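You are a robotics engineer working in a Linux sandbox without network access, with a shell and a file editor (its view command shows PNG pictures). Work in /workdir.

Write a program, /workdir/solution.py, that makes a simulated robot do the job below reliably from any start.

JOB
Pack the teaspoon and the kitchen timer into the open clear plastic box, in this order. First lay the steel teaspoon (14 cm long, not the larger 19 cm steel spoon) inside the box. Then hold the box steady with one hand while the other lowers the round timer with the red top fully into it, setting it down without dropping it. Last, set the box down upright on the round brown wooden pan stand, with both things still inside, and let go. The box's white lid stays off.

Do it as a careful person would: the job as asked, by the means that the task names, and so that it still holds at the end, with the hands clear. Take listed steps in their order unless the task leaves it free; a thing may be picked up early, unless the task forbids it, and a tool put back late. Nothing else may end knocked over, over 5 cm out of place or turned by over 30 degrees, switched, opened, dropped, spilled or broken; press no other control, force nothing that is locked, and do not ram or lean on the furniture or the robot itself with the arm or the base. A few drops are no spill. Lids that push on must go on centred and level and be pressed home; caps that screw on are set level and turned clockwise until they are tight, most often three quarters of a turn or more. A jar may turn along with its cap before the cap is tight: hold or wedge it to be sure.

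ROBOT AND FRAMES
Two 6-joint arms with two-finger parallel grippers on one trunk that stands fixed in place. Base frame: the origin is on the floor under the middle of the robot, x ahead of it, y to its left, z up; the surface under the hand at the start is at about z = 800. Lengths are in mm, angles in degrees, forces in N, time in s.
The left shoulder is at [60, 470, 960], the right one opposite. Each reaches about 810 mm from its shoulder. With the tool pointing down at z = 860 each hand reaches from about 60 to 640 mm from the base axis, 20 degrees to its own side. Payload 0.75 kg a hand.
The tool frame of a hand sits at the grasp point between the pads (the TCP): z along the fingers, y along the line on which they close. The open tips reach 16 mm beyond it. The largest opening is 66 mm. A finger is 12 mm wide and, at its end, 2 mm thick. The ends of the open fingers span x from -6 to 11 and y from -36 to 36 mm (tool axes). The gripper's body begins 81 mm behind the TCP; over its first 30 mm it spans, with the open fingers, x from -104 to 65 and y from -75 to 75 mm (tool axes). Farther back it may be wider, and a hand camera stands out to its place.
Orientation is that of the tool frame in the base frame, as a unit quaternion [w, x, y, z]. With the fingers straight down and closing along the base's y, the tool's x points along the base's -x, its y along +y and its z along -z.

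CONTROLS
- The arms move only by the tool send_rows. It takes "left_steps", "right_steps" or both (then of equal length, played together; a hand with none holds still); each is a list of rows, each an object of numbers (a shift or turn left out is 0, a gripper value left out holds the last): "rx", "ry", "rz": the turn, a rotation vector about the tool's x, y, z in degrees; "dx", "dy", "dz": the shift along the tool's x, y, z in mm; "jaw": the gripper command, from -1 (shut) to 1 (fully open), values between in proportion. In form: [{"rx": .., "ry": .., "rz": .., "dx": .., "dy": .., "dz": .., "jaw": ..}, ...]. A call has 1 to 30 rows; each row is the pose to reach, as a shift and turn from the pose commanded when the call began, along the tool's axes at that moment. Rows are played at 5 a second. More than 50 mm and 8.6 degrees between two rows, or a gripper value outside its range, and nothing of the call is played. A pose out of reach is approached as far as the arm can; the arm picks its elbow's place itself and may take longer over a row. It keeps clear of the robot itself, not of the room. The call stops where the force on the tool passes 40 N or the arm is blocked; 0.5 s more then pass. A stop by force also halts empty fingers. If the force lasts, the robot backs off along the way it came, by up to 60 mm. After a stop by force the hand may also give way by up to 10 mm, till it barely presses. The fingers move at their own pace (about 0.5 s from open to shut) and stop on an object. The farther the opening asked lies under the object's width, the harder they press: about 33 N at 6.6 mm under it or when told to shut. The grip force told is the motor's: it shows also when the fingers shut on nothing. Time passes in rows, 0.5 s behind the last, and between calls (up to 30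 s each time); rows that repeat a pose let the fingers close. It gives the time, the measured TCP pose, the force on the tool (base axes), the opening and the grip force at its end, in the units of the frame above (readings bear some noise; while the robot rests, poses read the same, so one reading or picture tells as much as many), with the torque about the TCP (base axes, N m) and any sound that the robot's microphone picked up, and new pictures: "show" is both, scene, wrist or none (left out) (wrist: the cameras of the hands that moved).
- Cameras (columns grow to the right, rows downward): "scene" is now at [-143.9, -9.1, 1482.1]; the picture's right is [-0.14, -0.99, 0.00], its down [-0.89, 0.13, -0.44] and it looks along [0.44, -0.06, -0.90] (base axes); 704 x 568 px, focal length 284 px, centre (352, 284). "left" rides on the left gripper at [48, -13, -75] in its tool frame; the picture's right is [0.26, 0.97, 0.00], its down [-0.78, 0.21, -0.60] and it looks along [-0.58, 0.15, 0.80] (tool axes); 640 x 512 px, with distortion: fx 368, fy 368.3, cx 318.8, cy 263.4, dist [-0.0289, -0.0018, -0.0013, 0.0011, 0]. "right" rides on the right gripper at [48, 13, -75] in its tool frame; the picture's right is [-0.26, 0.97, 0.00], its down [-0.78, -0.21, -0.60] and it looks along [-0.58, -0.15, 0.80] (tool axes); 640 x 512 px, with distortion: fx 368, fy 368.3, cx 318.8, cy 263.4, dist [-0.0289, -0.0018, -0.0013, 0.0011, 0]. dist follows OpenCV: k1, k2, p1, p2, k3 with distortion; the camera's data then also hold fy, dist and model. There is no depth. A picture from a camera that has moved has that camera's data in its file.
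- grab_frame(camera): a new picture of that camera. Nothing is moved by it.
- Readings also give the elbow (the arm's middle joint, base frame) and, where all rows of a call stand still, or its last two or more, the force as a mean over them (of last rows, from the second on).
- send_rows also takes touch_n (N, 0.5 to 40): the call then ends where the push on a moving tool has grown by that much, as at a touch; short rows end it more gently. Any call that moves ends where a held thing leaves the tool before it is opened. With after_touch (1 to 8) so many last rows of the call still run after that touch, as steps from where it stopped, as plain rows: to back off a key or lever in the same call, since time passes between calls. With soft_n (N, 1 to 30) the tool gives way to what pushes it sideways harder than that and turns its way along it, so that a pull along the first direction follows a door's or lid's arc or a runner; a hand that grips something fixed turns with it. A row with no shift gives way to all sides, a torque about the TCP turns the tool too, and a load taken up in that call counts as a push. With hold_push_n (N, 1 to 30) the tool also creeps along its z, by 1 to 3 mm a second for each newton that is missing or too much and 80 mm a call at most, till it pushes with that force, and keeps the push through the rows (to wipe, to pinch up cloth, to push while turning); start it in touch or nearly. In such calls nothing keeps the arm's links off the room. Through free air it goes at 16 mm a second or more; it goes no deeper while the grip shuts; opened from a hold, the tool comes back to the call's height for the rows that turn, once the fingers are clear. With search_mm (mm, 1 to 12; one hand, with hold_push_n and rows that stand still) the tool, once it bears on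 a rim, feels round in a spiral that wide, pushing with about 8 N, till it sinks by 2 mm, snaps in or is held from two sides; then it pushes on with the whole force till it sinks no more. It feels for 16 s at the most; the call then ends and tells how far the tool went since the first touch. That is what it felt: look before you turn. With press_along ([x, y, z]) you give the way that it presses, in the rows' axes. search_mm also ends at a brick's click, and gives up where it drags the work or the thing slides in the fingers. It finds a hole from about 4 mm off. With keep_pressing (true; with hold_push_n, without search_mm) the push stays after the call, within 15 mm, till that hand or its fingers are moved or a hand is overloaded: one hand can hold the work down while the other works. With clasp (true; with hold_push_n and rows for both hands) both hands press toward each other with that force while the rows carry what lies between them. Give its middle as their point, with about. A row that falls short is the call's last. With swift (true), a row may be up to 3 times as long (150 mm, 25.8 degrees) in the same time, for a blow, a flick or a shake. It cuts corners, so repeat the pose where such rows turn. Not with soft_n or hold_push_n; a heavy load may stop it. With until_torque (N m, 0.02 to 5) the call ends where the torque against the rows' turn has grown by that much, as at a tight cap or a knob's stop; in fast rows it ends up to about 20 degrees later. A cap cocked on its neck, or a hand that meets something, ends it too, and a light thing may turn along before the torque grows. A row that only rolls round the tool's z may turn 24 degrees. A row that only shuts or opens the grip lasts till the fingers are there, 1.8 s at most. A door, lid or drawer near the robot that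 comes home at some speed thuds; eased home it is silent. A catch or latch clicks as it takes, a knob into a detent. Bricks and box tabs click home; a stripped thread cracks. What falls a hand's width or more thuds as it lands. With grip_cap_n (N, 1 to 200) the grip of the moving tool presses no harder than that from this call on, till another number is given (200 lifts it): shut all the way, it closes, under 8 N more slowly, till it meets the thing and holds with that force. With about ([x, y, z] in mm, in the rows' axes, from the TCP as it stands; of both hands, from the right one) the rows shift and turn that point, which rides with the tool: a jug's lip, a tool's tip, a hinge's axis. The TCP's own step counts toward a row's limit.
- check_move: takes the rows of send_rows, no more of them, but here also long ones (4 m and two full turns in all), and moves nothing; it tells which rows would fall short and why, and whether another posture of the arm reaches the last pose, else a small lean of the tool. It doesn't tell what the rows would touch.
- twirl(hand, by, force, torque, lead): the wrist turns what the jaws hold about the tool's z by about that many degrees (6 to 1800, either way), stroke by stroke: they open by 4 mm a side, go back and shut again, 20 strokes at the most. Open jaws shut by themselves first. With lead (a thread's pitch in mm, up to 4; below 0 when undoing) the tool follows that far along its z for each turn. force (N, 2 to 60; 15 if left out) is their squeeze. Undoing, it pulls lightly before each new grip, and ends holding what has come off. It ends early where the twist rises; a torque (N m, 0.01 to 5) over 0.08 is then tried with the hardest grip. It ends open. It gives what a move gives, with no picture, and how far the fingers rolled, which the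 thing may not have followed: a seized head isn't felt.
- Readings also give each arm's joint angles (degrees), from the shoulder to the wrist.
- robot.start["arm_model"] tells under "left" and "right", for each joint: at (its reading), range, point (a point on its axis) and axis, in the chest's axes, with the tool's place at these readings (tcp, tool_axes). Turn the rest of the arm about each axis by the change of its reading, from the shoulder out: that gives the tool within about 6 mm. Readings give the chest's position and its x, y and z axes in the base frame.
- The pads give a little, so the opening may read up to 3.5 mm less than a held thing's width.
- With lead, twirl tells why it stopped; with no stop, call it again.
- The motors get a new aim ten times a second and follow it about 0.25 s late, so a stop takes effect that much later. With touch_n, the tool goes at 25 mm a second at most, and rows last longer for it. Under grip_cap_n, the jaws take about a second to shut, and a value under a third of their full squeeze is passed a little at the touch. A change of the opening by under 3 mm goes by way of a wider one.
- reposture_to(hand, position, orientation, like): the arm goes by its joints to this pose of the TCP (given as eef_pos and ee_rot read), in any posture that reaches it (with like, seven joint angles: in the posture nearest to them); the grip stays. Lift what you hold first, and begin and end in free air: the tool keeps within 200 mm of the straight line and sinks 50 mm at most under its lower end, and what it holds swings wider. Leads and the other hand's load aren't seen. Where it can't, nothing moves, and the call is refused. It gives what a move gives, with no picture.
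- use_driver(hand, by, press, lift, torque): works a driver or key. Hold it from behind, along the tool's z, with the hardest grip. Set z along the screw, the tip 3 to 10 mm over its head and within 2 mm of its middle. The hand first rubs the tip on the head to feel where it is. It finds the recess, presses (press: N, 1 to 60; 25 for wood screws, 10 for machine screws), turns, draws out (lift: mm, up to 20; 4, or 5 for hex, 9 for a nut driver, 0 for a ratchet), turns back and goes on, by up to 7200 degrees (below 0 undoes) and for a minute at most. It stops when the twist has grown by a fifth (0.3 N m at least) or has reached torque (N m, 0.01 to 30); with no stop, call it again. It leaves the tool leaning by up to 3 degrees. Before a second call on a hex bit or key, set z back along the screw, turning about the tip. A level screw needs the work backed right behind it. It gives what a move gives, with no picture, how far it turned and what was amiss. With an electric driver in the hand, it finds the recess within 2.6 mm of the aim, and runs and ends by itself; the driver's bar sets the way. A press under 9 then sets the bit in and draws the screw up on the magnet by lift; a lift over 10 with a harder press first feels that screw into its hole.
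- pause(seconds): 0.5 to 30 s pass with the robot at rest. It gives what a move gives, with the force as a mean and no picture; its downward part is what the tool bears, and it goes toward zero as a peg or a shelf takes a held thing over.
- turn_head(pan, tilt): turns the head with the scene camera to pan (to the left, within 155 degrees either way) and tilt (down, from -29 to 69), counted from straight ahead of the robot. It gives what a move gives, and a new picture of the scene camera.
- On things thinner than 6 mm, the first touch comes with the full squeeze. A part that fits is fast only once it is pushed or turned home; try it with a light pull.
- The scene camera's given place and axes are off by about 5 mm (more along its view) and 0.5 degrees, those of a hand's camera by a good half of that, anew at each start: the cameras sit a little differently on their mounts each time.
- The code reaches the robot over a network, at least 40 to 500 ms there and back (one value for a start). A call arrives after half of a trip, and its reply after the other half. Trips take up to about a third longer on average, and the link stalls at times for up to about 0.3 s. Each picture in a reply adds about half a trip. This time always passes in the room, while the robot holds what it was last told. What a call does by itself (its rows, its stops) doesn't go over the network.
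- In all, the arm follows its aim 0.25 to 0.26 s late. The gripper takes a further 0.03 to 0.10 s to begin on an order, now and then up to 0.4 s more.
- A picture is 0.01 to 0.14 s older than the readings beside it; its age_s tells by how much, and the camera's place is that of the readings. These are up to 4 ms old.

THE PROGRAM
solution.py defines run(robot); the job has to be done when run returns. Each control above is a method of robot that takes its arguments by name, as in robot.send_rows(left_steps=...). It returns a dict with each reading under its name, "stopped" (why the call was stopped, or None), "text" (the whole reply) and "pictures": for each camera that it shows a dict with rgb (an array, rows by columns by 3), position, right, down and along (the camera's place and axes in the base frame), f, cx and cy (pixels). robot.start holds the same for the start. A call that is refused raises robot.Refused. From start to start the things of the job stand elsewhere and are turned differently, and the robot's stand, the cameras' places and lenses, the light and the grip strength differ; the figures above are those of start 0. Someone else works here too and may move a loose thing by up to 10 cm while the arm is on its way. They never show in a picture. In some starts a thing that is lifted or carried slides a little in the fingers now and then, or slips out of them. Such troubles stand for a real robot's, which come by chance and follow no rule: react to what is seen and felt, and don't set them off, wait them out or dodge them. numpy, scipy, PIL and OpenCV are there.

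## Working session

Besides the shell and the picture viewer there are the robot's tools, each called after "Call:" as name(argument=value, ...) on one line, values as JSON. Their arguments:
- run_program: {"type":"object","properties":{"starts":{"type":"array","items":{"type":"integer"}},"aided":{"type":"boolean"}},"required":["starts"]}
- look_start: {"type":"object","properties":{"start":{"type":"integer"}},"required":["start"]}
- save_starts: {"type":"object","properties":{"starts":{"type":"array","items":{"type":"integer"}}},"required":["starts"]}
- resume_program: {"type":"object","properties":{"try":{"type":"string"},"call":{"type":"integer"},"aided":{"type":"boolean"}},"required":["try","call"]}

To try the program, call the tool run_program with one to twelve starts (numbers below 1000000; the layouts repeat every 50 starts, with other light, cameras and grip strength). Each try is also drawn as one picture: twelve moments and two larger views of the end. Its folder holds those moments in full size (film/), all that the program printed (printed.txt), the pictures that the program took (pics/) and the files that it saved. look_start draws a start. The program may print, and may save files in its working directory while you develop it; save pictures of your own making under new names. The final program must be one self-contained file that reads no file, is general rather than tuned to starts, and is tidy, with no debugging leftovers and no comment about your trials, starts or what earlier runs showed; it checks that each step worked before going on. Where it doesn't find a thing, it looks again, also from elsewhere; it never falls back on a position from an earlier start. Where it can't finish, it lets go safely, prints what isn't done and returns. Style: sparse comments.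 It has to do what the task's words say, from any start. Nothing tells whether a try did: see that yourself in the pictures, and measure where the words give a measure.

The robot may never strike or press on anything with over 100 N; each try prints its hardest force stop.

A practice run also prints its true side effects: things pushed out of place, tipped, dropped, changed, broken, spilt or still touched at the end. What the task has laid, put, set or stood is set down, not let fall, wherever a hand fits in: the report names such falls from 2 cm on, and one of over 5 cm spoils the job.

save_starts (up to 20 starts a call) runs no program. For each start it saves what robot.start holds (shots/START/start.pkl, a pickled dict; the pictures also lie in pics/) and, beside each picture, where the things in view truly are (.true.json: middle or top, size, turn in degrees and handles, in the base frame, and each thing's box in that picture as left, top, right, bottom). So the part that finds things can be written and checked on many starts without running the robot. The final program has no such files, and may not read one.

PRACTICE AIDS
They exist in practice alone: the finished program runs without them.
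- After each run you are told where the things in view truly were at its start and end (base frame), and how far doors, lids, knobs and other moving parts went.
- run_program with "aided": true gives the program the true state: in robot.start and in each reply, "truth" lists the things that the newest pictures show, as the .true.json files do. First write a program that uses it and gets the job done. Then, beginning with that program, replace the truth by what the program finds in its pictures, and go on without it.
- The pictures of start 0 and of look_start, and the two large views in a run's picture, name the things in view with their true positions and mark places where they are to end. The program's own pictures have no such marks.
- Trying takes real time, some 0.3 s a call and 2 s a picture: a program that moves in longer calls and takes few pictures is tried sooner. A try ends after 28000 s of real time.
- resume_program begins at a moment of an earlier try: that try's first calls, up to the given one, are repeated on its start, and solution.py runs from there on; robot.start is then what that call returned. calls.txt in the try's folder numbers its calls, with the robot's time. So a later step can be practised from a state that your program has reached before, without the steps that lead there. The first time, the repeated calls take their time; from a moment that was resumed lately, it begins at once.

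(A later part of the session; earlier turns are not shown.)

```bash
cd /workdir; cat src/a_see.py
```

```text
"""Pack the teaspoon and the kitchen timer into the clear box and set the box on the pan stand.

Lengths are in mm, angles in degrees; poses are 4 x 4 matrices in the base frame.
"""
from collections import namedtuple
from contextlib import suppress

import cv2
import numpy as np
from numpy.linalg import inv, norm
from scipy.ndimage import map_coordinates
from scipy.spatial.distance import cdist
from scipy.spatial.transform import Rotation

COUNTER = 800.0
BOX_HALF = np.array([81.0, 45.0])
BOX_HEIGHT = 61.0
BOX_FLOOR = 4.0
TIMER_RADIUS = 31.0
TIMER_HEIGHT = 61.0
STAND_RADIUS = 72.0
STAND_HEIGHT = 13.0
TIPS = np.array([4.0, 0.0, 15.7])


# ---------------------------------------------------------------- geometry

def shift(x=0.0, y=0.0, z=0.0):
    pose = np.eye(4)
    pose[:3, 3] = x, y, z
    return pose


def turn(x=0.0, y=0.0, z=0.0):
    pose = np.eye(4)
    pose[:3, :3] = Rotation.from_rotvec([x, y, z], degrees=True).as_matrix()
    return pose


def standing(x, y, yaw=0.0, z=COUNTER):
    return shift(x, y, z) @ turn(z=yaw)


def apply(pose, points):
    return np.asarray(points, float) @ pose[:3, :3].T + pose[:3, 3]


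def rotvec(pose):
    return Rotation.from_matrix(pose[:3, :3]).as_rotvec(degrees=True)


def nudged(pose, twist):
    """The pose shifted by twist[:3] and turned about its own origin by twist[3:], in base axes."""
    place = pose[:3, 3]
    return shift(*(place + twist[:3])) @ turn(*twist[3:]) @ shift(*-place) @ pose


def twist_to(start, goal):
    return np.r_[goal[:3, 3] - start[:3, 3], rotvec(goal @ inv(start))]


def xy(pose):
    return pose[:2, 3].copy()


def yaw_of(pose):
    return np.degrees(np.arctan2(pose[1, 0], pose[0, 0]))


def tilt_of(pose):
    return np.degrees(np.arccos(np.clip(pose[2, 2], -1, 1)))


def wrap(angle, period=360.0):
    return (angle + period / 2) % period - period / 2


def unit(vectors):
    return vectors / np.maximum(norm(vectors, axis=-1, keepdims=True), 1e-9)


def grid(xs, ys):
    return np.stack(np.meshgrid(xs, ys, indexing="ij"), -1).reshape(-1, 2).astype(float)


def at_height(places, z):
    return np.concatenate([places, np.full(places.shape[:-1] + (1,), float(z))], -1)


def ring(half_x, half_y, radius, z):
    """A rounded rectangle, anticlockwise from above."""
    arcs = []
    for quarter, signs in enumerate(((1, 1), (-1, 1), (-1, -1), (1, -1))):
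        angles = np.radians(90 * quarter + np.linspace(0, 90, 16))
        corner = np.multiply(signs, (half_x - radius, half_y - radius))
        arcs.append(corner + radius * np.c_[np.cos(angles), np.sin(angles)])
    return at_height(np.vstack(arcs), z)


def circle(radius, z):
    return ring(radius, radius, radius, z)


def block(xs, ys, zs):
    return np.array([(x, y, z) for x in xs for y in ys for z in zs], float)


def resample(loop, count):
    """Evenly spaced points on a closed polyline, and the tangents there."""
    steps = np.roll(loop, -1, 0) - loop
    lengths = norm(steps, axis=1)
    ends = np.cumsum(lengths)
    along = (np.arange(count) + 0.5) * ends[-1] / count
    k = np.searchsorted(ends, along)
    return loop[k] + steps[k] * (1 - (ends[k] - along) / lengths[k])[:, None], unit(steps[k])


def silhouette(points, eye):
    """The points that bound a convex solid as seen from eye, anticlockwise."""
    back = unit(eye - points.mean(0))
    across = unit(np.cross(back, np.eye(3)[np.argmin(abs(back))]))
    rays = (points - eye) @ np.c_[across, np.cross(back, across), -back]
    flat = (1000 * rays[:, :2] / rays[:, 2:]).astype(np.float32)
    return points[cv2.convexHull(flat, returnPoints=False)[:, 0]]


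# ---------------------------------------------------------------- the things' shapes
# An outline runs with the side that is stronger in the shape's picture layer on its left.

class Shape:
    def __init__(self, name, layer, outline, solid):
        self.name, self.layer, self.outline, self.solid = name, layer, outline, solid


LAYERS = {"light": (0.3, 0.4, 0.3), "steel": (-0.3, 1.3, 0), "red": (1, -0.5, -0.5), "brown": (2.5, 0.5, -2.2)}

BOX_SOLID = np.vstack([ring(*BOX_HALF, 25.5, BOX_HEIGHT), ring(*BOX_HALF, 25.5, BOX_HEIGHT - 1), ring(71, 35, 20, 0)])
BOX_MOUTH = ring(76, 40, 20.5, BOX_HEIGHT)
TIMER_TOP = np.vstack([circle(r, z) for r, z in ((31, 49.7), (31, 51), (28, 57.3), (20, TIMER_HEIGHT))])
TIMER_SOLID = np.vstack([TIMER_TOP, circle(TIMER_RADIUS, 0)])
STAND_FACE = circle(STAND_RADIUS - 1, STAND_HEIGHT)
SPOON_SIDE = np.array([
    (-70, 2.5, 4), (-68, 4, 3.5), (-65, 4.7, 3), (-50, 4.6, 1.7), (-35, 4.2, 1.5), (-20, 3.6, 3.5),
    (-5, 2.8, 6.5), (10, 2.1, 10), (20, 2.3, 12.5), (24, 3.1, 13), (28.5, 8.4, 13), (34.5, 12.2, 12.5),
    (42, 14.4, 11.5), (50, 14.3, 11.2), (58, 12.2, 11.5), (64, 9.2, 12), (68, 6, 12.5), (70, 3, 12.8)])
SPOON_EDGE = np.vstack([SPOON_SIDE * (1, -1, 1), SPOON_SIDE[::-1]])
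SPOON_POINTS, SPOON_TANGENTS = resample(SPOON_EDGE, 80)
SPOON_SPINE = SPOON_POINTS * (0.97, 0.4, 1)
SPOON_SURROUND = SPOON_POINTS + 11 * np.cross(SPOON_TANGENTS, (0, 0, 1))
FINGER_EDGES = np.array([
    [(14.9, 14.8, -14), (9, 1.8, 15.7)], [(8, 0, 15.7), (0, 0, 15.7)], [(-1, 0, 15.7), (-18.7, 4.8, -34)]])
FINGER_PARTS = (
    np.array([(9, 0, 16), (9, 2, 16), (-1, 0, 16), (-24, 6, -48), (-24, 26, -48), (20, 26, -40), (18, 5, -30)]),
    np.array([(x, y, z) for y in (4, 28) for x, z in ((24, -42), (29, -52), (10, -35), (0, -60))]))
HAND_PARTS = (block((-19, 19), (-75, 75), (-105, -81)), block((-20, 65), (-30, 30), (-96, -65)),
              block((-104, 32), (-30, 30), (-140, -98)), block((-32, 32), (-32, 32), (-240, -140)))


def box_outline(eye, count):
    outer = resample(silhouette(BOX_SOLID, eye), count)
    points, tangents = resample(BOX_MOUTH[::-1], count // 2)
    facing = np.einsum("ij,ij->i", np.cross(tangents, (0, 0, 1)), eye - points) > -15
    return np.vstack([outer[0], points[facing]]), np.vstack([outer[1], tangents[facing]])


def spoon_outline(eye, count):
    return resample(SPOON_EDGE if eye[2] > 0 else SPOON_EDGE[::-1], count)


def timer_outline(eye, count):
    return resample(silhouette(TIMER_TOP, eye), count)


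def stand_outline(eye, count):
    return resample(STAND_FACE, count)


BOX = Shape("box", "light", box_outline, BOX_SOLID)
SPOON = Shape("teaspoon", "steel", spoon_outline, SPOON_EDGE)
TIMER = Shape("timer", "red", timer_outline, TIMER_SOLID)
STAND = Shape("pan stand", "brown", stand_outline, STAND_FACE)


# ---------------------------------------------------------------- seeing

class View:
    """A picture with its camera's model."""

    def __init__(self, picture, zoom=1.0):
        self.rgb = cv2.resize(np.float32(picture["rgb"]), None, fx=zoom, fy=zoom, interpolation=cv2.INTER_AREA)
        self.focal = zoom * np.array([picture["f"], picture.get("fy", picture["f"])])
        self.centre = zoom * (np.array([picture["cx"], picture["cy"]]) + 0.5) - 0.5
        self.dist = np.asarray(picture.get("dist", np.zeros(5)), float)
        self.pose = shift(*picture["position"])
        axes = np.c_[picture["right"], picture["down"], picture["along"]]
        self.pose[:3, :3] = Rotation.from_matrix(axes).as_matrix()
        self.clear = np.zeros(self.rgb.shape[:2], np.uint8)
        self.clear[4:-4, 4:-4] = 1
        self.layers = {}

    def project(self, points, pose=None):
        local = apply(inv(self.pose if pose is None else pose), points)
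        x, y = np.moveaxis(local[..., :2] / np.maximum(local[..., 2:], 1.0), -1, 0)
        k1, k2, p1, p2, k3 = self.dist
        r2 = np.minimum(x * x + y * y, 2.0)
        gain = 1 + r2 * (k1 + r2 * (k2 + r2 * k3)) + 2 * (p1 * y + p2 * x).clip(-0.05, 0.05)
        return np.stack([x * gain + p2 * r2, y * gain + p1 * r2], -1) * self.focal + self.centre

    def ground(self, pixel, z):
        ray = self.pose[:3, :3] @ np.r_[(pixel - self.centre) / self.focal, 1]
        return (self.pose[:3, 3] + ray * (z - self.pose[2, 3]) / ray[2])[:2]

    def scale(self, pose):
        """Pixels to the millimetre at a thing."""
        return self.focal[0] / max(apply(inv(self.pose) @ pose, (0, 0, 25))[2], 60.0)

    def hide(self, solid, margin=7):
        hull = cv2.convexHull(self.project(solid).clip(-2e4, 2e4).round().astype(np.int32))
        cv2.fillConvexPoly(self.clear, hull, 0)
        cv2.polylines(self.clear, [hull], True, 0, 2 * margin)

    def layer(self, kind, blur):
        key = kind, round(blur, 1)
        if key not in self.layers:
            self.layers[key] = np.maximum(cv2.GaussianBlur(self.rgb @ np.float32(LAYERS[kind]), (0, 0), key[1]), 0)
        return self.layers[key]

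    def trace(self, points, tangents, pose=None):
        """Pixels of outline points, and the normals there toward the weaker side."""
        pixels = self.project(points, pose)
        along = unit(self.project(points + 0.05 * tangents, pose) - pixels)
        return pixels, np.stack([-along[..., 1], along[..., 0]], -1)


def nearest(image, pixels):
    index = (pixels + 0.5).astype(np.int32)
    return image[index[..., 1].clip(0, image.shape[0] - 1), index[..., 0].clip(0, image.shape[1] - 1)]


def sample(image, pixels):
    return map_coordinates(image, [pixels[..., 1], pixels[..., 0]], order=1, mode="nearest")


def contrast(inside, outside):
    return (inside - outside) / ((inside + outside) / 2 + 20)


def outline_at(shape, pose, camera, count):
    points, tangents = shape.outline(apply(inv(pose), camera[:3, 3]), count)
    return apply(pose, points), tangents @ pose[:3, :3].T


def find_edges(image, pixels, normals, reach, least=0.05):
    """For each pixel, how far along its normal the image steps down, and whether it does at all."""
    offsets = np.arange(-reach - 0.25, reach + 0.3, 0.25)
    line = pixels[:, None] + normals[:, None] * offsets[:, None]
    inside, outside = sample(image, line - normals[:, None]), sample(image, line + normals[:, None])
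    step, strength = inside - outside, contrast(inside, outside)[:, 1:-1]
    peak = (step[:, 1:-1] >= step[:, :-2]) & (step[:, 1:-1] >= step[:, 2:]) & (strength > least)
    merit = peak * np.sqrt(abs(strength)) * np.exp(-0.5 * (offsets[1:-1] / reach) ** 2)
    return offsets[1:-1][merit.argmax(1)], peak.any(1)


def search(view, shape, poses, shifts, step):
    """For each pose, its best shift by how well the outline then lies on the picture's edges; best first."""
    ranked = []
    for pose in poses:
        gap = max(1.2, round(0.7 * step * view.scale(poses[0])))
        image = view.layer(shape.layer, max(0.7, gap / 2.5))
        points, tangents = outline_at(shape, pose, view.pose, 72)
        normals = view.trace(points, tangents)[1] * gap
        pixels = view.project(points + shifts[:, None])
        inward = 0.2 if shape is SPOON else 1.0
        merit = contrast(nearest(image, pixels - inward * normals), nearest(image, pixels + (2 - inward) * normals))
        seen = nearest(view.clear, pixels + normals) & nearest(view.clear, pixels - normals)
        scores = (np.tanh(merit / 0.25) * seen).sum(1) / (seen.sum(1) + 0.2 * len(points))
        ranked.append((scores.max(), shift(*shifts[scores.argmax()]) @ pose))
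    return sorted(ranked, key=lambda entry: -entry[0])


def firmness(tangents, weights):
    """How well a part of an outline fixes the thing's place in the weakest direction; 1 for all of it."""
    level = tangents[:, :2]
    return np.linalg.eigvalsh(level.T @ (level * weights[:, None]))[0] / np.linalg.eigvalsh(level.T @ level)[0]


Fit = namedtuple("Fit", "pose match seen firm twists cov")
LEVEL = (30, 30, 0.3, 0.1, 0.1, 20)  # spreads along and about a thing's own axes
ROLLED = (30, 30, 0.3, 6, 0.1, 20)
PROPPED = (30, 30, 8, 8, 6, 20)
LIES = {  # the ways a thing may lie: pose, spread and how much better it has to fit than the usual way
    BOX: [(shift(), LEVEL, 0), (shift(z=8), PROPPED, 0.3)],
    TIMER: [(shift(), LEVEL, 0), (shift(z=12), PROPPED, 0.15)],
    SPOON: [(shift(), ROLLED, 0), (turn(x=18), ROLLED, 0.08), (turn(x=-18), ROLLED, 0.08),
            (shift(z=11.5) @ turn(y=-5.5) @ turn(x=180), PROPPED, 0.2), (shift(z=8), PROPPED, 0.2)]}


def doubt(pose, spread, frame=None):
    """The covariance of the twists of a thing and of a sure camera. The spread is in the axes of frame."""
    frame = pose if frame is None else frame
    axes, lever = frame[:3, :3].T, pose[:3, 3] - frame[:3, 3]
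    twists = np.block([[axes, np.zeros((3, 9))], [np.radians(np.cross(axes, lever)), axes, np.zeros((3, 6))]])
    return twists.T @ np.diag(np.square(spread)) @ twists + 1e-6 * np.eye(12)


def fit(view, shape, guess, cov, reach, count=220):
    """Lay a shape's outline on the picture's edges. The thing and the camera give way as far as cov lets them."""
    prior, state = inv(cov), np.zeros(12)
    scale = view.scale(guess)
    tolerance = max(1.0, 0.7 * scale)
    image = view.layer(shape.layer, np.clip(0.6 * scale, 0.6, 1.4) + 0.6 * (shape is STAND))
    for share in (1, 1, 0.7, 0.7, 0.5, 0.5, 0.3, 0.3, 0, 0, 0):
        window = max(share * reach * scale, 1.8 * tolerance)
        pose, camera = nudged(guess, state[:6]), nudged(view.pose, state[6:])
        points, tangents = outline_at(shape, pose, camera, count)
        pixels, normals = view.trace(points, tangents, camera)
        error, found = find_edges(image, pixels, normals, window)
        seen = (nearest(view.clear, pixels) & nearest(view.clear, pixels + normals * (error * found)[:, None])) > 0
        slope = np.stack([((view.project(points + 0.1 * axis, camera) - pixels) * normals).sum(1) * 10
                          for axis in np.eye(3)], 1)
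        jacobian = np.c_[slope, np.radians(np.cross(points - pose[:3, 3], slope)),
                         -slope, -np.radians(np.cross(points - camera[:3, 3], slope))]
        weight = (seen & found) / (1 + (2.5 * error / window) ** 2) / (0.5 * window) ** 2
        information = jacobian.T @ (jacobian * weight[:, None]) + prior
        state += np.linalg.solve(information, jacobian.T @ (weight * error) - prior @ state)
    matched = (seen & found & (abs(error) <= tolerance))[:count]
    seen, tangents = seen[:count], tangents[:count]
    return Fit(nudged(guess, state[:6]), matched.sum() / max(seen.sum(), 20), firmness(tangents, seen),
               firmness(tangents, matched), state, inv(information))


def locate(view, shape, guess, within, turn_within=0.0, cov=None):
    """The best fit of a shape near a guessed pose."""
    cov = doubt(guess, LEVEL) if cov is None else cov
    step = 3.0 if shape is SPOON else 4.0
    span = step * np.arange(-(within // step), within // step + 1)
    turns = 4.0 * np.arange(-(turn_within // 4), turn_within // 4 + 1)
    poses = [nudged(guess, np.r_[0, 0, 0, 0, 0, angle]) for angle in turns]
    ranked = search(view, shape, poses, at_height(grid(span, span), 0), step)
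    fits = [fit(view, shape, pose, cov, 1.5 * step) for _, pose in ranked[:3]]
    return max(fits, key=lambda result: result.match + 0.5 * result.firm)


# ---------------------------------------------------------------- finding things in the head camera's picture

WORK_AREA = (170, 660), (-520, 520)


def scan(view, shape, likely, yaws, step, bonus=lambda pose: 0.0):
    """Fits of a shape at the most promising of the places that likely() admits, best first."""
    places = grid(*(np.arange(low, high, step) for low, high in WORK_AREA))
    places = places[likely(places) & (nearest(view.clear, view.project(at_height(places, COUNTER))) > 0)]
    tiles = (places / 100).round() * 100
    ranked = []
    for tile in np.unique(tiles, axis=0):
        shifts = at_height(places[(tiles == tile).all(1)] - tile, 0)
        ranked += search(view, shape, [standing(*tile, yaw) for yaw in yaws], shifts, step)[:4]
    ranked.sort(key=lambda entry: -entry[0] - bonus(entry[1]))
    fits = [(score, fit(view, shape, pose, doubt(pose, LEVEL), 1.5 * step)) for score, pose in ranked[:10]]
    fits.sort(key=lambda entry: -entry[0] - entry[1].match - bonus(entry[1].pose))
    return [result for _, result in fits if result.seen > 0.6]


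def level_at(view, kind, points, blur=1.0):
    return sample(view.layer(kind, blur), view.project(points))


def counter_level(view, kind="light"):
    points = at_height(grid(range(280, 480, 10), range(-400, 400, 10)), COUNTER)
    return np.median(level_at(view, kind, points[nearest(view.clear, view.project(points)) > 0]))


def disc(radius):
    return cv2.getStructuringElement(cv2.MORPH_ELLIPSE, (2 * radius + 1, 2 * radius + 1))


def find_box(view):
    dark = counter_level(view)
    body = cv2.erode(view.layer("light", 1.0), disc(2))

    def likely(places):
        return nearest(body, view.project(at_height(places, COUNTER + 35))) > 1.2 * dark + 5

    for result in scan(view, BOX, likely, range(0, 180, 10), 6.0):
        wall = np.median(level_at(view, "light", apply(result.pose, ring(62, 27, 15, 45))))
        if result.match > 0.55 and 1.2 * dark < wall < 3.2 * dark + 45:
            yield result.pose


def find_spoon(view):
    steel = view.layer("steel", 0.8)
    ground = cv2.medianBlur(steel.clip(0, 255).astype(np.uint8), 21).astype(np.float32)
    glint = np.tanh(contrast(steel, ground) / 0.35)
    ridge = cv2.dilate(glint, disc(1))
    busy = np.maximum(abs(glint), (2 * contrast(steel, counter_level(view)) - 0.7).clip(0, 1))

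    def likely(places):
        return nearest(ridge, view.project(at_height(places, COUNTER + 8))) > 0.35

    def stands_out(pose):
        """High where steel fills the outline and the counter round it, also past its ends, is bare."""
        inside = sample(glint, view.project(apply(pose, SPOON_SPINE))).mean()
        return 2 * (inside - 2 * sample(busy, view.project(apply(pose, SPOON_SURROUND))).mean())

    for result in scan(view, SPOON, likely, range(0, 360, 6), 3.5, stands_out):
        if result.match > 0.55 and stands_out(result.pose) > 0.2:
            yield result.pose


def red_patches(view):
    """Middle pixel and area of each bright red patch, largest first."""
    red = view.layer("red", 0.8)
    mask = ((red > 45) & (red > 0.85 * view.layer("light", 0.8))).astype(np.uint8)
    _, _, stats, middles = cv2.connectedComponentsWithStats(mask)
    return sorted(zip(middles[1:], stats[1:, cv2.CC_STAT_AREA]), key=lambda patch: -patch[1])


def in_work_area(place):
    return all(low < value < high for value, (low, high) in zip(place, WORK_AREA))


def find_timer(view):
    for middle, area in red_patches(view)[:8]:
        guess = standing(*view.ground(middle, COUNTER + 55))
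        if in_work_area(xy(guess)) and 900 < area / view.scale(guess) ** 2 < 5000:
            result = locate(view, TIMER, guess, 12)
            if result.match > 0.6:
                yield result.pose


def find_stand(view):
    brown = view.layer("brown", 4.0)
    dark, typical = counter_level(view), counter_level(view, "brown")

    def likely(places):
        return nearest(brown, view.project(at_height(places, COUNTER + STAND_HEIGHT))) > typical + 6

    for result in scan(view, STAND, likely, [0], 6.0):
        face = level_at(view, "light", apply(result.pose, np.vstack([circle(r, STAND_HEIGHT) for r in (20, 40, 58)])))
        low, middle, high = np.percentile(face, (25, 50, 75))
        if result.match > 0.55 and middle < 2.2 * dark + 15 and high - low < 0.35 * middle:
            yield result.pose


def stand_is_at(view, pose):
    result = locate(view, STAND, pose, 8)
    return result.match > 0.65 and norm(xy(result.pose) - xy(pose)) < 8


def find_counter_edge(view):
    """The x at which the dark counter begins, behind the reddish floor and cupboard fronts."""
    xs = np.arange(170, 340, 2.0)
    points = at_height(grid(xs, np.arange(-250, 250, 5)), COUNTER)
    warmth = level_at(view, "red", points) / (level_at(view, "light", points) + 20)
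    warmth = np.median(warmth.reshape(len(xs), -1), axis=1)
    return xs[np.flatnonzero(warmth >= (warmth.max() + warmth[-15:].mean()) / 2)[-1]] + 15


def spoon_in(view, box):
    """The spoon's pose in the box's frame, from its reflections against the even plastic; None if it is not there."""
    light, blur = view.layer("light", 0.8), max(1.2 * view.scale(box), 0.8)
    mean = cv2.GaussianBlur(light, (0, 0), blur)
    rough = np.tanh(np.sqrt(abs(cv2.GaussianBlur(light * light, (0, 0), blur) - mean * mean)) / (mean + 20) / 0.12)

    def roughness(points):
        pixels = view.project(points)
        clear = nearest(view.clear, pixels)
        return (nearest(rough, pixels) * clear).sum() / max(clear.sum(), 20)

    def merit(rest):
        return roughness(apply(box @ rest, SPOON_POINTS * (0.98, 0.8, 1))) - roughness(apply(box @ rest, SPOON_SURROUND))

    best = max((standing(0, aside, end + askew, BOX_FLOOR) for aside in range(-18, 19, 3)
                for end in (0, 180) for askew in range(-18, 19, 3)), key=merit)
    return best if merit(best) > 0.25 else None
```

```bash
cd /workdir; cat dev/rec.py dev/tr.py dev/slide.py dev/ed.py; for n in 28 32 33; do echo "#### $n"; grep -n -B5 -A1 SETBACK runs/017_start$n/log.txt | cut -c1-200 | head -30; done
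```

```text
import pickle as _pk, time as _tm, traceback as _tb
_LOG=[]; _FITS=[]; _TXT=open('log.txt','w'); _TRUTH={}
def dbg(*a):
    with np.printoptions(suppress=True,precision=1,linewidth=200): print(*a,file=_TXT,flush=True)
def _note(r):
    for t in r.get('truth') or []: _TRUTH[t['name']]=t
def tpose(n): t=_TRUTH[n]; return standing(*t['centre'][:2],t['yaw'])
class _Rec:
    def __init__(s,r): s._r=r; s.start=r.start; s.Refused=r.Refused; _note(r.start)
    def __getattr__(s,n):
        def f(**k):
            r=getattr(s._r,n)(**k); _LOG.append((n,k,r)); _note(r)
            ex=[l for l in r['text'].split('\n') if l!='taken' and not l.startswith(('left_','right_','chest','head pan','time','left joints allow','right joints allow'))]
            if ex or r.get('stopped'): dbg('  #%d'%len(_LOG),n,r.get('stopped'),ex)
            return r
        return f
_run=run
def run(robot):
    try: _run(_Rec(robot))
    except Exception: dbg(_tb.format_exc()); raise
    finally: _pk.dump((robot.start,_LOG),open('log.pkl','wb')); _pk.dump(_FITS,open('fits.pkl','wb')); _TXT.flush()
_locate=locate; _NV=[0]
def snap(view,name,marks=()):
    im=(255*(view.rgb[...,::-1]/255)**.8).astype(np.uint8).copy()
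    cv2.drawContours(im,cv2.findContours(view.clear,cv2.RETR_LIST,cv2.CHAIN_APPROX_SIMPLE)[0],-1,(140,60,0),1)
    for P,c in marks:
        for p in P: cv2.circle(im,tuple(p.clip(-99,9999).round().astype(int).tolist()),1,c,-1)
    _NV[0]+=1; cv2.imwrite('v%03d_%d_%s.jpg'%(_NV[0],len(_LOG),name.replace(' ','')),im)
def _show(view,shape,guess,r):
    cam=nudged(view.pose,r.twists[6:])
    snap(view,shape.name,[(view.project(outline_at(shape,guess,view.pose,50)[0]),(0,200,255)),(view.project(outline_at(shape,r.pose,cam,120)[0],cam),(0,255,0))])
    dbg('  v%03d #%d %s m%.2f s%.2f f%.2f'%(_NV[0],len(_LOG),shape.name,r.match,r.seen,r.firm),'d',twist_to(guess,r.pose),*(['cam',r.twists[6:]] if abs(r.twists[6:]).max()>.01 else []))
    _FITS.append((_NV[0],len(_LOG),shape.name,view.pose.copy(),np.packbits(view.clear),guess,tuple(r)))
    return r
def locate(view,shape,guess,*a,**k): return _show(view,shape,guess,_locate(view,shape,guess,*a,**k))
_fit=fit
def fit(view,shape,guess,*a,**k):
    import sys; r=_fit(view,shape,guess,*a,**k)
    return r if sys._getframe(1).f_code.co_name in ('<listcomp>','locate','scan') else _show(view,shape,guess,r)
def tru(tag=''):
    o='TRUTH #%d %s'%(len(_LOG),tag)
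    for n in ('food box','teaspoon','kitchen timer'):
        t=_TRUTH.get(n)
        if t: o+=' | %s %s y%d t%d'%(n[-5:],[int(v) for v in t['centre']],t['yaw'],t['tilt'])
    dbg(o,_TRUTH.get('dial',{}).get('now',''))

def _wrap(cls,name,after=None,before=None):
    f=getattr(cls,name)
    def g(s,*a,**k):
        if before: before(s,*a,**k)
        r=f(s,*a,**k)
        if after: after(s,*a,**k)
        return r
    setattr(cls,name,g)
_wrap(Arm,'move',lambda s,g,*a,**k: dbg('  #%d %s move to'%(len(_LOG),s.side[0]),apply(g,TIPS).round(),'err',s.tips-apply(g,TIPS),'P' if k.get('pressing') else ''))
_wrap(Arm,'trim',lambda s,g,*a,**k: dbg('  #%d trim err'%len(_LOG),(s.tips-apply(g,TIPS))[:2]))
_wrap(Arm,'set_opening',lambda s,*a: tru('%s jaw %s w %.1f'%(s.side[0],a[-1],s.width)),lambda s,*a: tru('   before'))
_wrap(Setback,'__init__',lambda s,*a: (dbg('SETBACK',*a),tru()))
for _n in [n for n in vars(Job) if n.startswith(('take_','lay_','shift_','lower_','deliver','survey','make_','put_','look_around','look_into','check_'))]:
    _wrap(Job,_n,None,lambda s,*a,_n=_n,**k: dbg('==',_n,'#%d'%len(_LOG),*[x.side for x in a if isinstance(x,Arm)]))
_wrap(Job,'survey',lambda s,*a,**k: (dbg('  places',*['%s %s %d'%(k.name,p[:3,3].round(),yaw_of(p)) for k,p in s.places.items()],'edge',s.edge),tru()))
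import pickle,sys,numpy as np
st,L=pickle.load(open('runs/'+sys.argv[1]+'/log.pkl','rb'))
for i in range(int(sys.argv[2]),min(int(sys.argv[3]),len(L))+1):
    n,k,r=L[i-1]; T={t['name']:t for t in r.get('truth') or []}; s='left' if 'left_steps' in k else 'right' if 'right_steps' in k else None
    print(i,n[:4],*(['%s %d'%(s[0],len(k[s+'_steps'])),np.round(r[s+'_eef_pos']).astype(int),'w%.1f g%.0f'%(r[s+'_width'],r[s+'_grip_force'])] if s else []),*['|%s %s y%d t%d'%(m[-3:],np.array(T[m]['centre']).astype(int),T[m]['yaw'],T[m]['tilt']) for m in ('food box','teaspoon','kitchen timer') if m in T],r.get('stopped') or '')
import pickle,sys,numpy as np
from scipy.spatial.transform import Rotation as R
for d in sys.argv[1:]:
    st,L=pickle.load(open(d+'/log.pkl','rb')); last={}; out=[]
    for i,(n,k,r) in enumerate(L,1):
        if 'left_eef_pos' not in r: continue
        T={t['name']:t for t in r.get('truth') or []}
        for s in ('left','right'):
            if r[s+'_grip_force']<15 or r[s+'_width']<1: last.pop(s,None); continue
            q=r[s+'_ee_rot']; M=R.from_quat(np.r_[q[1:],q[0]]).as_matrix(); p=np.array(r[s+'_eef_pos'])
            nm=last[s][0] if s in last else 'kitchen timer' if r[s+'_width']>40 else 'teaspoon' if p[2]<838 else 'food box'
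            if nm not in T: continue
            c=M.T@(np.array(T[nm]['centre'])-p)
            if s in last and np.linalg.norm(c-last[s][1])>2.2+.02*np.linalg.norm(p-last[s][2])+.2*np.degrees(R.from_matrix(M@last[s][3].T).magnitude()): out.append('#%d %s %s t%d'%(i,nm[-5:],(c-last[s][1]).round(),T[nm]['tilt']))
            last[s]=(nm,c,p,M)
    print(d[5:],*out)
class Ed:
    def __init__(s,f): s.f='/workdir/src/'+f+'.py'; s.s=open(s.f).read()
    def rep(s,a,b,n=1):
        assert s.s.count(a)==n,(a,s.s.count(a)); s.s=s.s.replace(a,b); s.save()
    def span(s,name):
        import re
        m=re.search(r'^( *)def %s\('%name,s.s,re.M); ind=m.group(1); i=m.start()
        n=re.search(r'\n\n+(?= {0,%d}\S)'%len(ind),s.s[i:]); return i,(i+n.start() if n else len(s.s.rstrip('\n')))
    def fn(s,name,text):
        i,j=s.span(name); s.s=s.s[:i]+text.strip('\n')+s.s[j:]; s.save()
    def after(s,name,text):
        i,j=s.span(name); t=text.strip('\n'); s.s=s.s[:j]+('\n\n' if t[0]==' ' else '\n\n\n')+t+s.s[j:]; s.save()
    def drop(s,name):
        i,j=s.span(name); s.s=s.s[:i].rstrip('\n')+s.s[j:]; s.save()
    def save(s): open(s.f,'w').write(s.s)
#### 28
77-TRUTH #71 l jaw 26 w 26.4 | d box [307, -9, 830] y86 t0 | spoon [303, -8, 811] y77 t13 | timer [444, -203, 817] y179 t0 0.0
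78-  #72 l move to [347.   6. 842.] err [ 0.5  0.  -0.7] 
79-  #72 trim err [0.5 0. ]
80-TRUTH #72    before | d box [307, -9, 830] y86 t0 | spoon [303, -8, 811] y77 t13 | timer [444, -203, 817] y179 t0 0.0
81-  #77 send_rows stopped in row 1 (left hand): the held thing left the tool; the commanded pose is now the measured one ['stopped in row 1 (left hand): the held thing left the tool; the commanded po
82:SETBACK the left hand stopped: stopped in row 1 (left hand): the held thing left the tool; the commanded pose is now the measured one
83-TRUTH #77  | d box [305, -9, 830] y86 t0 | spoon [302, -8, 811] y77 t13 | timer [444, -203, 817] y179 t0 0.0
--
108-== take_timer #97
109-  #98 r move to [ 427. -205.  915.] err [1.2 1.1 1.6] 
110-  v023 #99 timer m1.00 s1.00 f1.00 d [-6.8  4.   0.1 -0.   0.   0.2] cam [-0.4  0.2 -1.1  0.3  0.  -0.3]
111-  #100 r move to [ 440. -202.  876.] err [-1.2 -0.5 -1.5] 
112-  v024 #101 timer m0.01 s1.00 f-0.00 d [-0.1  0.5  0.   0.   0.   0.2] cam [ 0.1 -0.1 -0.  -0.  -0.   0. ]
113:SETBACK the timer is not where it was
114-TRUTH #101  | d box [304, -10, 830] y87 t0 | spoon [301, -9, 811] y77 t13 | timer [476, -151, 817] y177 t0 0.0
#### 32
33-  #30 r move to [ 457. -130.  867.] err [-0.9  0.2  0.2] 
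34-  #30 trim err [-0.9  0.2]
35-  #31 r move to [ 457. -130.  828.] err [-0.8 -0.1 -0.5] 
36-  #31 trim err [-0.8 -0.1]
37-  #32 r move to [ 457. -130.  806.] err [-0.2  0.3  0.5] P
38:SETBACK the teaspoon is not properly in the fingers
39-TRUTH #32  | d box [452, -143, 830] y179 t0 | spoon [454, -139, 820] y-18 t87 | timer [323, -331, 817] y142 t0 0.0
--
85-TRUTH #73 l jaw 26 w 26.1 | d box [338, -16, 830] y-95 t0 | spoon [336, -16, 811] y74 t13 | timer [323, -331, 817] y142 t0 0.0
86-  #74 l move to [386.   4. 842.] err [-1.5 -0.9 -2.6] 
87-  #75 trim err [1.1 0.8]
88-TRUTH #75    before | d box [338, -16, 830] y-95 t0 | spoon [336, -16, 811] y74 t13 | timer [323, -331, 817] y142 t0 0.0
89-  #80 send_rows stopped in row 1 (left hand): the held thing left the tool; the commanded pose is now the measured one ['stopped in row 1 (left hand): the held thing left the tool; the commanded po
90:SETBACK the left hand stopped: stopped in row 1 (left hand): the held thing left the tool; the commanded pose is now the measured one
91-TRUTH #80  | d box [340, -17, 830] y-95 t0 | spoon [338, -16, 811] y74 t13 | timer [323, -331, 817] y142 t0 0.0
#### 33
21-  v004 #23 teaspoon m0.44 s0.35 f0.13 d [-3.1 -3.9 -0.4 -0.9 -0.8  1.5]
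22-== lay_spoon #23 left
23-  #24 l move to [256. 100. 890.] err [ 0.6 -1.2 -0.8] 
24-  #27 l move to [456.  88. 930.] err [ 0.7 -3.   3.8] 
25-  v005 #28 box m0.96 s0.49 f0.44 d [ 7.4  5.1  0.  -0.   0.   1.7] cam [ 0.4  2.1 -2.6  1.4 -0.4  1.2]
26:SETBACK the teaspoon is not properly in the fingers
27-TRUTH #28  | d box [368, 45, 830] y-101 t0 | spoon [446, 80, 942] y76 t87 | timer [310, -98, 817] y176 t0 0.0
--
54-  #49 l move to [441. 116. 802.] err [-0.9  0.2  1.2] P
55-  #49 trim err [-0.9  0.2]
56-TRUTH #49    before | d box [349, 30, 830] y-98 t0 | spoon [438, 107, 807] y154 t18 | timer [310, -98, 817] y176 t0 0.0
57-TRUTH #53 l jaw 0 w 2.9 | d box [349, 30, 830] y-98 t0 | spoon [439, 109, 809] y164 t45 | timer [310, -98, 817] y176 t0 0.0
58-  #54 l move to [441. 119. 823.] err [-0.5  0.5 -2.8] 
59:SETBACK the teaspoon is not properly in the fingers
60-TRUTH #55  | d box [349, 30, 830] y-98 t0 | spoon [438, 108, 832] y164 t95 | timer [310, -98, 817] y176 t0 0.0
```

```bash
cd /workdir; echo 28; python3 dev/tr.py 017_start28 70 84 | cut -c1-230; echo 32; python3 dev/tr.py 017_start32 14 36 | cut -c1-200;  python3 dev/tr.py 017_start32 73 84 | cut -c1-230; echo 33; python3 dev/tr.py 017_start33 13 66 | cut -c1-200
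```

```text
28
70 grab |box [307  -9 830] y86 t0 |oon [303  -8 811] y77 t13 |mer [ 444 -203  817] y179 t0 
71 send l 3 [350  23 887] w26.4 g0 |box [307  -9 830] y86 t0 |oon [303  -8 811] y77 t13 |mer [ 444 -203  817] y179 t0 
72 send l 6 [348  22 849] w26.4 g0 |box [307  -9 830] y86 t0 |oon [303  -8 811] y77 t13 |mer [ 444 -203  817] y179 t0 
73 send l 1 [348  22 847] w19.6 g0 |box [307  -9 830] y86 t0 |oon [303  -8 811] y77 t13 |mer [ 444 -203  817] y179 t0 
74 send l 1 [347  22 847] w14.5 g0 |box [307  -9 830] y86 t0 |oon [303  -8 811] y77 t13 |mer [ 444 -203  817] y179 t0 
75 send l 1 [347  22 847] w11.4 g0 |box [307  -9 830] y86 t0 |oon [303  -8 811] y77 t13 |mer [ 444 -203  817] y179 t0 
76 send l 1 [347  22 847] w7.0 g1 |box [306  -9 830] y86 t0 |oon [303  -8 811] y77 t13 |mer [ 444 -203  817] y179 t0 
77 send l 1 [346  21 846] w5.1 g2 |box [305  -9 830] y86 t0 |oon [302  -8 811] y77 t13 |mer [ 444 -203  817] y179 t0 stopped in row 1 (left hand): the held thing left the tool; the commanded pose is now the measured one
78 paus |box [305  -9 830] y86 t0 |oon [302  -8 811] y77 t13 |mer [ 444 -203  817] y179 t0 
79 send l 3 [346  21 847] w18.0 g0 |box [305  -9 830] y86 t0 |oon [302  -8 811] y77 t13 |mer [ 444 -203  817] y179 t0 
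80 send l 6 [347  21 897] w18.0 g0 |box [305  -9 830] y86 t0 |oon [302  -8 811] y77 t13 |mer [ 444 -203  817] y179 t0 
81 paus |box [305  -9 830] y86 t0 |oon [302  -8 811] y77 t13 |mer [ 444 -203  817] y179 t0 
82 send l 18 [ 315  356 1004] w66.0 g0 |box [305  -9 830] y86 t0 |oon [302  -8 811] y77 t13 |mer [ 444 -203  817] y179 t0 
83 grab |box [305  -9 830] y86 t0 |oon [302  -8 811] y77 t13 |mer [ 444 -203  817] y179 t0 
84 send l 19 [348   6 929] w66.0 g0 |box [305  -9 830] y86 t0 |oon [302  -8 811] y77 t13 |mer [ 444 -203  817] y179 t0 
32
14 send r 5 [342 -14 840] w31.9 g0 |box [ 454 -145  830] y-179 t0 |oon [337 -14 807] y-117 t0 |mer [ 323 -331  817] y142 t0 
15 grab |box [ 454 -145  830] y-179 t0 |oon [337 -14 807] y-117 t0 |mer [ 323 -331  817] y142 t0 
16 send r 2 [339 -14 838] w31.9 g0 |box [ 454 -145  830] y-179 t0 |oon [337 -14 807] y-117 t0 |mer [ 323 -331  817] y142 t0 
17 send r 6 [337 -12 815] w31.9 g0 |box [ 454 -145  830] y-179 t0 |oon [337 -14 807] y-117 t0 |mer [ 323 -331  817] y142 t0 
18 send r 1 [341 -14 815] w20.3 g1 |box [ 454 -145  830] y-179 t0 |oon [337 -14 807] y-117 t0 |mer [ 323 -331  817] y142 t0 
19 send r 1 [343 -15 815] w14.2 g2 |box [ 454 -145  830] y-179 t0 |oon [341 -16 807] y-122 t11 |mer [ 323 -331  817] y142 t0 
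20 send r 1 [344 -15 815] w7.0 g2 |box [ 454 -145  830] y-179 t0 |oon [344 -18 807] y-123 t13 |mer [ 323 -331  817] y142 t0 
21 send r 3 [343 -15 815] w1.4 g24 |box [ 454 -145  830] y-179 t0 |oon [341 -15 812] y-124 t96 |mer [ 323 -331  817] y142 t0 
22 send r 4 [342 -14 831] w1.4 g24 |box [ 454 -145  830] y-179 t0 |oon [340 -15 829] y-124 t96 |mer [ 323 -331  817] y142 t0 
23 grab |box [ 454 -145  830] y-179 t0 |oon [340 -14 829] y-124 t96 |mer [ 323 -331  817] y142 t0 
24 send r 6 [343 -13 903] w1.4 g25 |box [ 454 -145  830] y-179 t0 |oon [340 -13 901] y-124 t96 |mer [ 323 -331  817] y142 t0 
25 send r 21 [ 468 -187  939] w1.7 g24 |box [ 454 -145  830] y-179 t0 |oon [ 464 -191  936] y-30 t94 |mer [ 323 -331  817] y142 t0 
26 send r 5 [ 489 -213  948] w1.7 g24 |box [ 454 -145  830] y-179 t0 |oon [ 485 -217  945] y-16 t93 |mer [ 323 -331  817] y142 t0 
27 grab |box [ 454 -145  830] y-179 t0 |oon [ 485 -217  945] y-16 t93 |mer [ 323 -331  817] y142 t0 
28 send r 6 [ 458 -137  893] w1.7 g24 |box [ 454 -145  830] y-179 t0 |oon [ 455 -142  890] y-16 t93 |mer [ 323 -331  817] y142 t0 
29 grab |box [ 454 -145  830] y-179 t0 |oon [ 455 -142  890] y-16 t93 |mer [ 323 -331  817] y142 t0 
30 send r 3 [ 457 -134  881] w1.7 g24 |box [ 454 -145  830] y-179 t0 |oon [ 453 -139  878] y-16 t93 |mer [ 323 -331  817] y142 t0 
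31 send r 6 [ 457 -135  841] w0.0 g24 |box [ 453 -144  830] y179 t0 |oon [ 453 -140  841] y-18 t88 |mer [ 323 -331  817] y142 t0 
32 send r 5 [ 457 -134  820] w0.0 g24 |box [ 452 -143  830] y179 t0 |oon [ 454 -139  820] y-18 t87 |mer [ 323 -331  817] y142 t0 
33 paus |box [ 452 -143  830] y179 t0 |oon [ 453 -139  819] y-18 t87 |mer [ 323 -331  817] y142 t0 
34 paus |box [ 452 -143  830] y179 t0 |oon [ 453 -140  819] y-18 t86 |mer [ 323 -331  817] y142 t0 
35 send r 3 [ 457 -134  819] w12.2 g0 |box [ 452 -143  830] y178 t0 |oon [ 452 -141  812] y-14 t13 |mer [ 323 -331  817] y142 t0 
36 send r 10 [ 458 -134  906] w13.9 g0 |box [ 451 -142  830] y178 t0 |oon [ 452 -141  811] y-14 t13 |mer [ 323 -331  817] y142 t0 
73 send l 3 [383  16 896] w26.1 g0 |box [338 -16 830] y-95 t0 |oon [336 -16 811] y74 t13 |mer [ 323 -331  817] y142 t0 
74 send l 5 [384  12 856] w26.1 g0 |box [338 -16 830] y-95 t0 |oon [336 -16 811] y74 t13 |mer [ 323 -331  817] y142 t0 
75 send l 2 [386  14 855] w26.1 g0 |box [338 -16 830] y-95 t0 |oon [336 -16 811] y74 t13 |mer [ 323 -331  817] y142 t0 
76 send l 1 [387  14 854] w19.1 g0 |box [338 -16 830] y-95 t0 |oon [336 -16 811] y74 t13 |mer [ 323 -331  817] y142 t0 
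77 send l 1 [387  13 854] w15.1 g0 |box [338 -16 830] y-95 t0 |oon [336 -16 811] y74 t13 |mer [ 323 -331  817] y142 t0 
78 send l 1 [387  14 854] w11.0 g0 |box [338 -16 830] y-95 t0 |oon [336 -16 811] y74 t13 |mer [ 323 -331  817] y142 t0 
79 send l 1 [387  14 854] w7.8 g1 |box [339 -16 830] y-95 t0 |oon [337 -16 811] y73 t13 |mer [ 323 -331  817] y142 t0 
80 send l 1 [387  14 853] w5.2 g2 |box [340 -17 830] y-95 t0 |oon [338 -16 811] y74 t13 |mer [ 323 -331  817] y142 t0 stopped in row 1 (left hand): the held thing left the tool; the commanded pose is now the measured one
81 paus |box [340 -17 830] y-95 t0 |oon [338 -16 811] y74 t13 |mer [ 323 -331  817] y142 t0 
82 send l 3 [387  14 854] w18.0 g0 |box [340 -17 830] y-95 t0 |oon [338 -16 811] y74 t13 |mer [ 323 -331  817] y142 t0 
83 send l 7 [386  15 906] w18.0 g0 |box [340 -17 830] y-95 t0 |oon [338 -16 811] y74 t13 |mer [ 323 -331  817] y142 t0 
84 paus |box [340 -17 830] y-95 t0 |oon [338 -16 811] y74 t13 |mer [ 323 -331  817] y142 t0 
33
13 grab |box [368  45 830] y-101 t0 |oon [256 105 807] y-72 t0 |mer [310 -98 817] y176 t0 
14 send l 3 [257 108 886] w32.0 g0 |box [368  45 830] y-101 t0 |oon [256 105 807] y-72 t0 |mer [310 -98 817] y176 t0 
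15 send l 5 [257 106 841] w32.0 g0 |box [368  45 830] y-101 t0 |oon [256 105 807] y-72 t0 |mer [310 -98 817] y176 t0 
16 grab |box [368  45 830] y-101 t0 |oon [256 105 807] y-72 t0 |mer [310 -98 817] y176 t0 
17 send l 6 [258 109 818] w32.0 g0 |box [368  45 830] y-101 t0 |oon [256 105 807] y-72 t0 |mer [310 -98 817] y176 t0 
18 send l 1 [253 107 818] w20.8 g2 |box [368  45 830] y-101 t0 |oon [256 105 807] y-72 t0 |mer [310 -98 817] y176 t0 
19 send l 1 [252 107 818] w13.8 g3 |box [368  45 830] y-101 t0 |oon [252 104 807] y-69 t0 |mer [310 -98 817] y176 t0 
20 send l 1 [250 106 818] w9.0 g3 |box [368  45 830] y-101 t0 |oon [250 103 807] y-69 t18 |mer [310 -98 817] y176 t0 
21 send l 3 [250 106 818] w3.2 g29 |box [368  45 830] y-101 t0 |oon [251 103 809] y-66 t41 |mer [310 -98 817] y176 t0 
22 send l 4 [251 107 836] w3.2 g29 |box [368  45 830] y-101 t0 |oon [251 105 827] y-66 t42 |mer [310 -98 817] y176 t0 
23 grab |box [368  45 830] y-101 t0 |oon [251 105 827] y-66 t42 |mer [310 -98 817] y176 t0 
24 send l 6 [252 106 903] w3.2 g29 |box [368  45 830] y-101 t0 |oon [253 103 895] y-65 t43 |mer [310 -98 817] y176 t0 
25 send l 21 [352  95 926] w0.0 g29 |box [368  45 830] y-101 t0 |oon [353  89 922] y-171 t86 |mer [310 -98 817] y176 t0 
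26 send l 21 [446  84 946] w0.0 g29 |box [368  45 830] y-101 t0 |oon [441  81 942] y80 t86 |mer [310 -98 817] y176 t0 
27 send l 2 [451  83 946] w0.0 g29 |box [368  45 830] y-101 t0 |oon [446  80 942] y76 t87 |mer [310 -98 817] y176 t0 
28 grab |box [368  45 830] y-101 t0 |oon [446  80 942] y76 t87 |mer [310 -98 817] y176 t0 
29 paus |box [368  45 830] y-101 t0 |oon [446  80 942] y76 t87 |mer [310 -98 817] y176 t0 
30 paus |box [368  45 830] y-101 t0 |oon [446  80 942] y76 t87 |mer [310 -98 817] y176 t0 
31 send l 21 [ 307  345 1008] w65.9 g0 |box [366  44 830] y-100 t0 |oon [438 107 807] y154 t18 |mer [310 -98 817] y176 t0 
32 grab |box [366  44 830] y-100 t0 |oon [438 107 807] y154 t18 |mer [310 -98 817] y176 t0 
33 send l 21 [370 108 944] w65.9 g0 |box [366  44 830] y-100 t0 |oon [438 107 807] y154 t18 |mer [310 -98 817] y176 t0 
34 grab |box [366  44 830] y-100 t0 |oon [438 107 807] y154 t18 |mer [310 -98 817] y176 t0 
35 send l 21 [ 309  345 1007] w65.9 g0 |box [366  44 830] y-100 t0 |oon [438 107 807] y154 t18 |mer [310 -98 817] y176 t0 
36 send l 9 [ 300  129 1037] w65.9 g0 |box [366  44 830] y-100 t0 |oon [438 107 807] y154 t18 |mer [310 -98 817] y176 t0 
37 grab |box [366  44 830] y-100 t0 |oon [438 107 807] y154 t18 |mer [310 -98 817] y176 t0 
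38 grab |box [366  44 830] y-100 t0 |oon [438 107 807] y154 t18 |mer [310 -98 817] y176 t0 
39 send l 15 [ 394  190 1034] w65.9 g0 |box [366  44 830] y-100 t0 |oon [438 107 807] y154 t18 |mer [310 -98 817] y176 t0 
40 grab |box [366  44 830] y-100 t0 |oon [438 107 807] y154 t18 |mer [310 -98 817] y176 t0 
41 grab |box [366  44 830] y-100 t0 |oon [438 107 807] y154 t18 |mer [310 -98 817] y176 t0 
42 send l 15 [ 309  347 1005] w65.9 g0 |box [366  44 830] y-100 t0 |oon [438 107 807] y154 t18 |mer [310 -98 817] y176 t0 
43 send l 10 [398 113 916] w65.9 g0 |box [366  44 830] y-100 t0 |oon [438 107 807] y154 t18 |mer [310 -98 817] y176 t0 
44 grab |box [366  44 830] y-100 t0 |oon [438 107 807] y154 t18 |mer [310 -98 817] y176 t0 
45 send l 3 [439 112 888] w32.0 g0 |box [366  44 830] y-100 t0 |oon [438 107 807] y154 t18 |mer [310 -98 817] y176 t0 
46 send l 5 [440 116 839] w32.0 g0 |box [359  38 830] y-99 t0 |oon [438 107 807] y154 t18 |mer [310 -98 817] y176 t0 
47 grab |box [359  38 830] y-99 t0 |oon [438 107 807] y154 t18 |mer [310 -98 817] y176 t0 
48 send l 2 [436 112 838] w32.0 g0 |box [354  35 830] y-99 t0 |oon [438 107 807] y154 t18 |mer [310 -98 817] y176 t0 
49 send l 5 [437 113 820] w32.0 g0 |box [349  30 830] y-98 t0 |oon [438 107 807] y154 t18 |mer [310 -98 817] y176 t0 
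50 send l 1 [437 114 818] w19.8 g0 |box [349  30 830] y-98 t0 |oon [438 107 807] y154 t18 |mer [310 -98 817] y176 t0 
51 send l 1 [437 114 818] w13.1 g0 |box [349  30 830] y-98 t0 |oon [438 107 807] y154 t18 |mer [310 -98 817] y176 t0 
52 send l 1 [438 116 818] w6.4 g1 |box [349  30 830] y-98 t0 |oon [440 111 807] y157 t18 |mer [310 -98 817] y176 t0 
53 send l 3 [438 116 818] w2.9 g29 |box [349  30 830] y-98 t0 |oon [439 109 809] y164 t45 |mer [310 -98 817] y176 t0 
54 send l 4 [437 116 837] w0.3 g29 |box [349  30 830] y-98 t0 |oon [438 108 832] y164 t95 |mer [310 -98 817] y176 t0 
55 grab |box [349  30 830] y-98 t0 |oon [438 108 832] y164 t95 |mer [310 -98 817] y176 t0 
56 paus |box [349  30 830] y-98 t0 |oon [439 108 833] y164 t94 |mer [310 -98 817] y176 t0 
57 send l 3 [437 115 840] w14.1 g0 |box [349  30 830] y-98 t0 |oon [441  88 807] y144 t18 |mer [310 -98 817] y176 t0 
58 send l 8 [438 114 913] w14.1 g0 |box [349  30 830] y-98 t0 |oon [441  88 807] y144 t18 |mer [310 -98 817] y176 t0 
59 paus |box [349  30 830] y-98 t0 |oon [441  88 807] y144 t18 |mer [310 -98 817] y176 t0 
60 send l 11 [ 308  346 1008] w65.9 g0 |box [349  30 830] y-98 t0 |oon [441  88 807] y144 t18 |mer [310 -98 817] y176 t0 
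61 grab |box [349  30 830] y-98 t0 |oon [441  88 807] y144 t18 |mer [310 -98 817] y176 t0 
62 send l 19 [347  91 945] w65.9 g0 |box [349  30 830] y-98 t0 |oon [441  88 807] y144 t18 |mer [310 -98 817] y176 t0 
63 grab |box [349  30 830] y-98 t0 |oon [441  88 807] y144 t18 |mer [310 -98 817] y176 t0 
64 send l 19 [ 308  350 1006] w65.9 g0 |box [349  30 830] y-98 t0 |oon [441  88 807] y144 t18 |mer [310 -98 817] y176 t0 
65 send l 9 [ 300  128 1034] w65.9 g0 |box [349  30 830] y-98 t0 |oon [441  88 807] y144 t18 |mer [310 -98 817] y176 t0 
66 grab |box [349  30 830] y-98 t0 |oon [441  88 807] y144 t18 |mer [310 -98 817] y176 t0 
```

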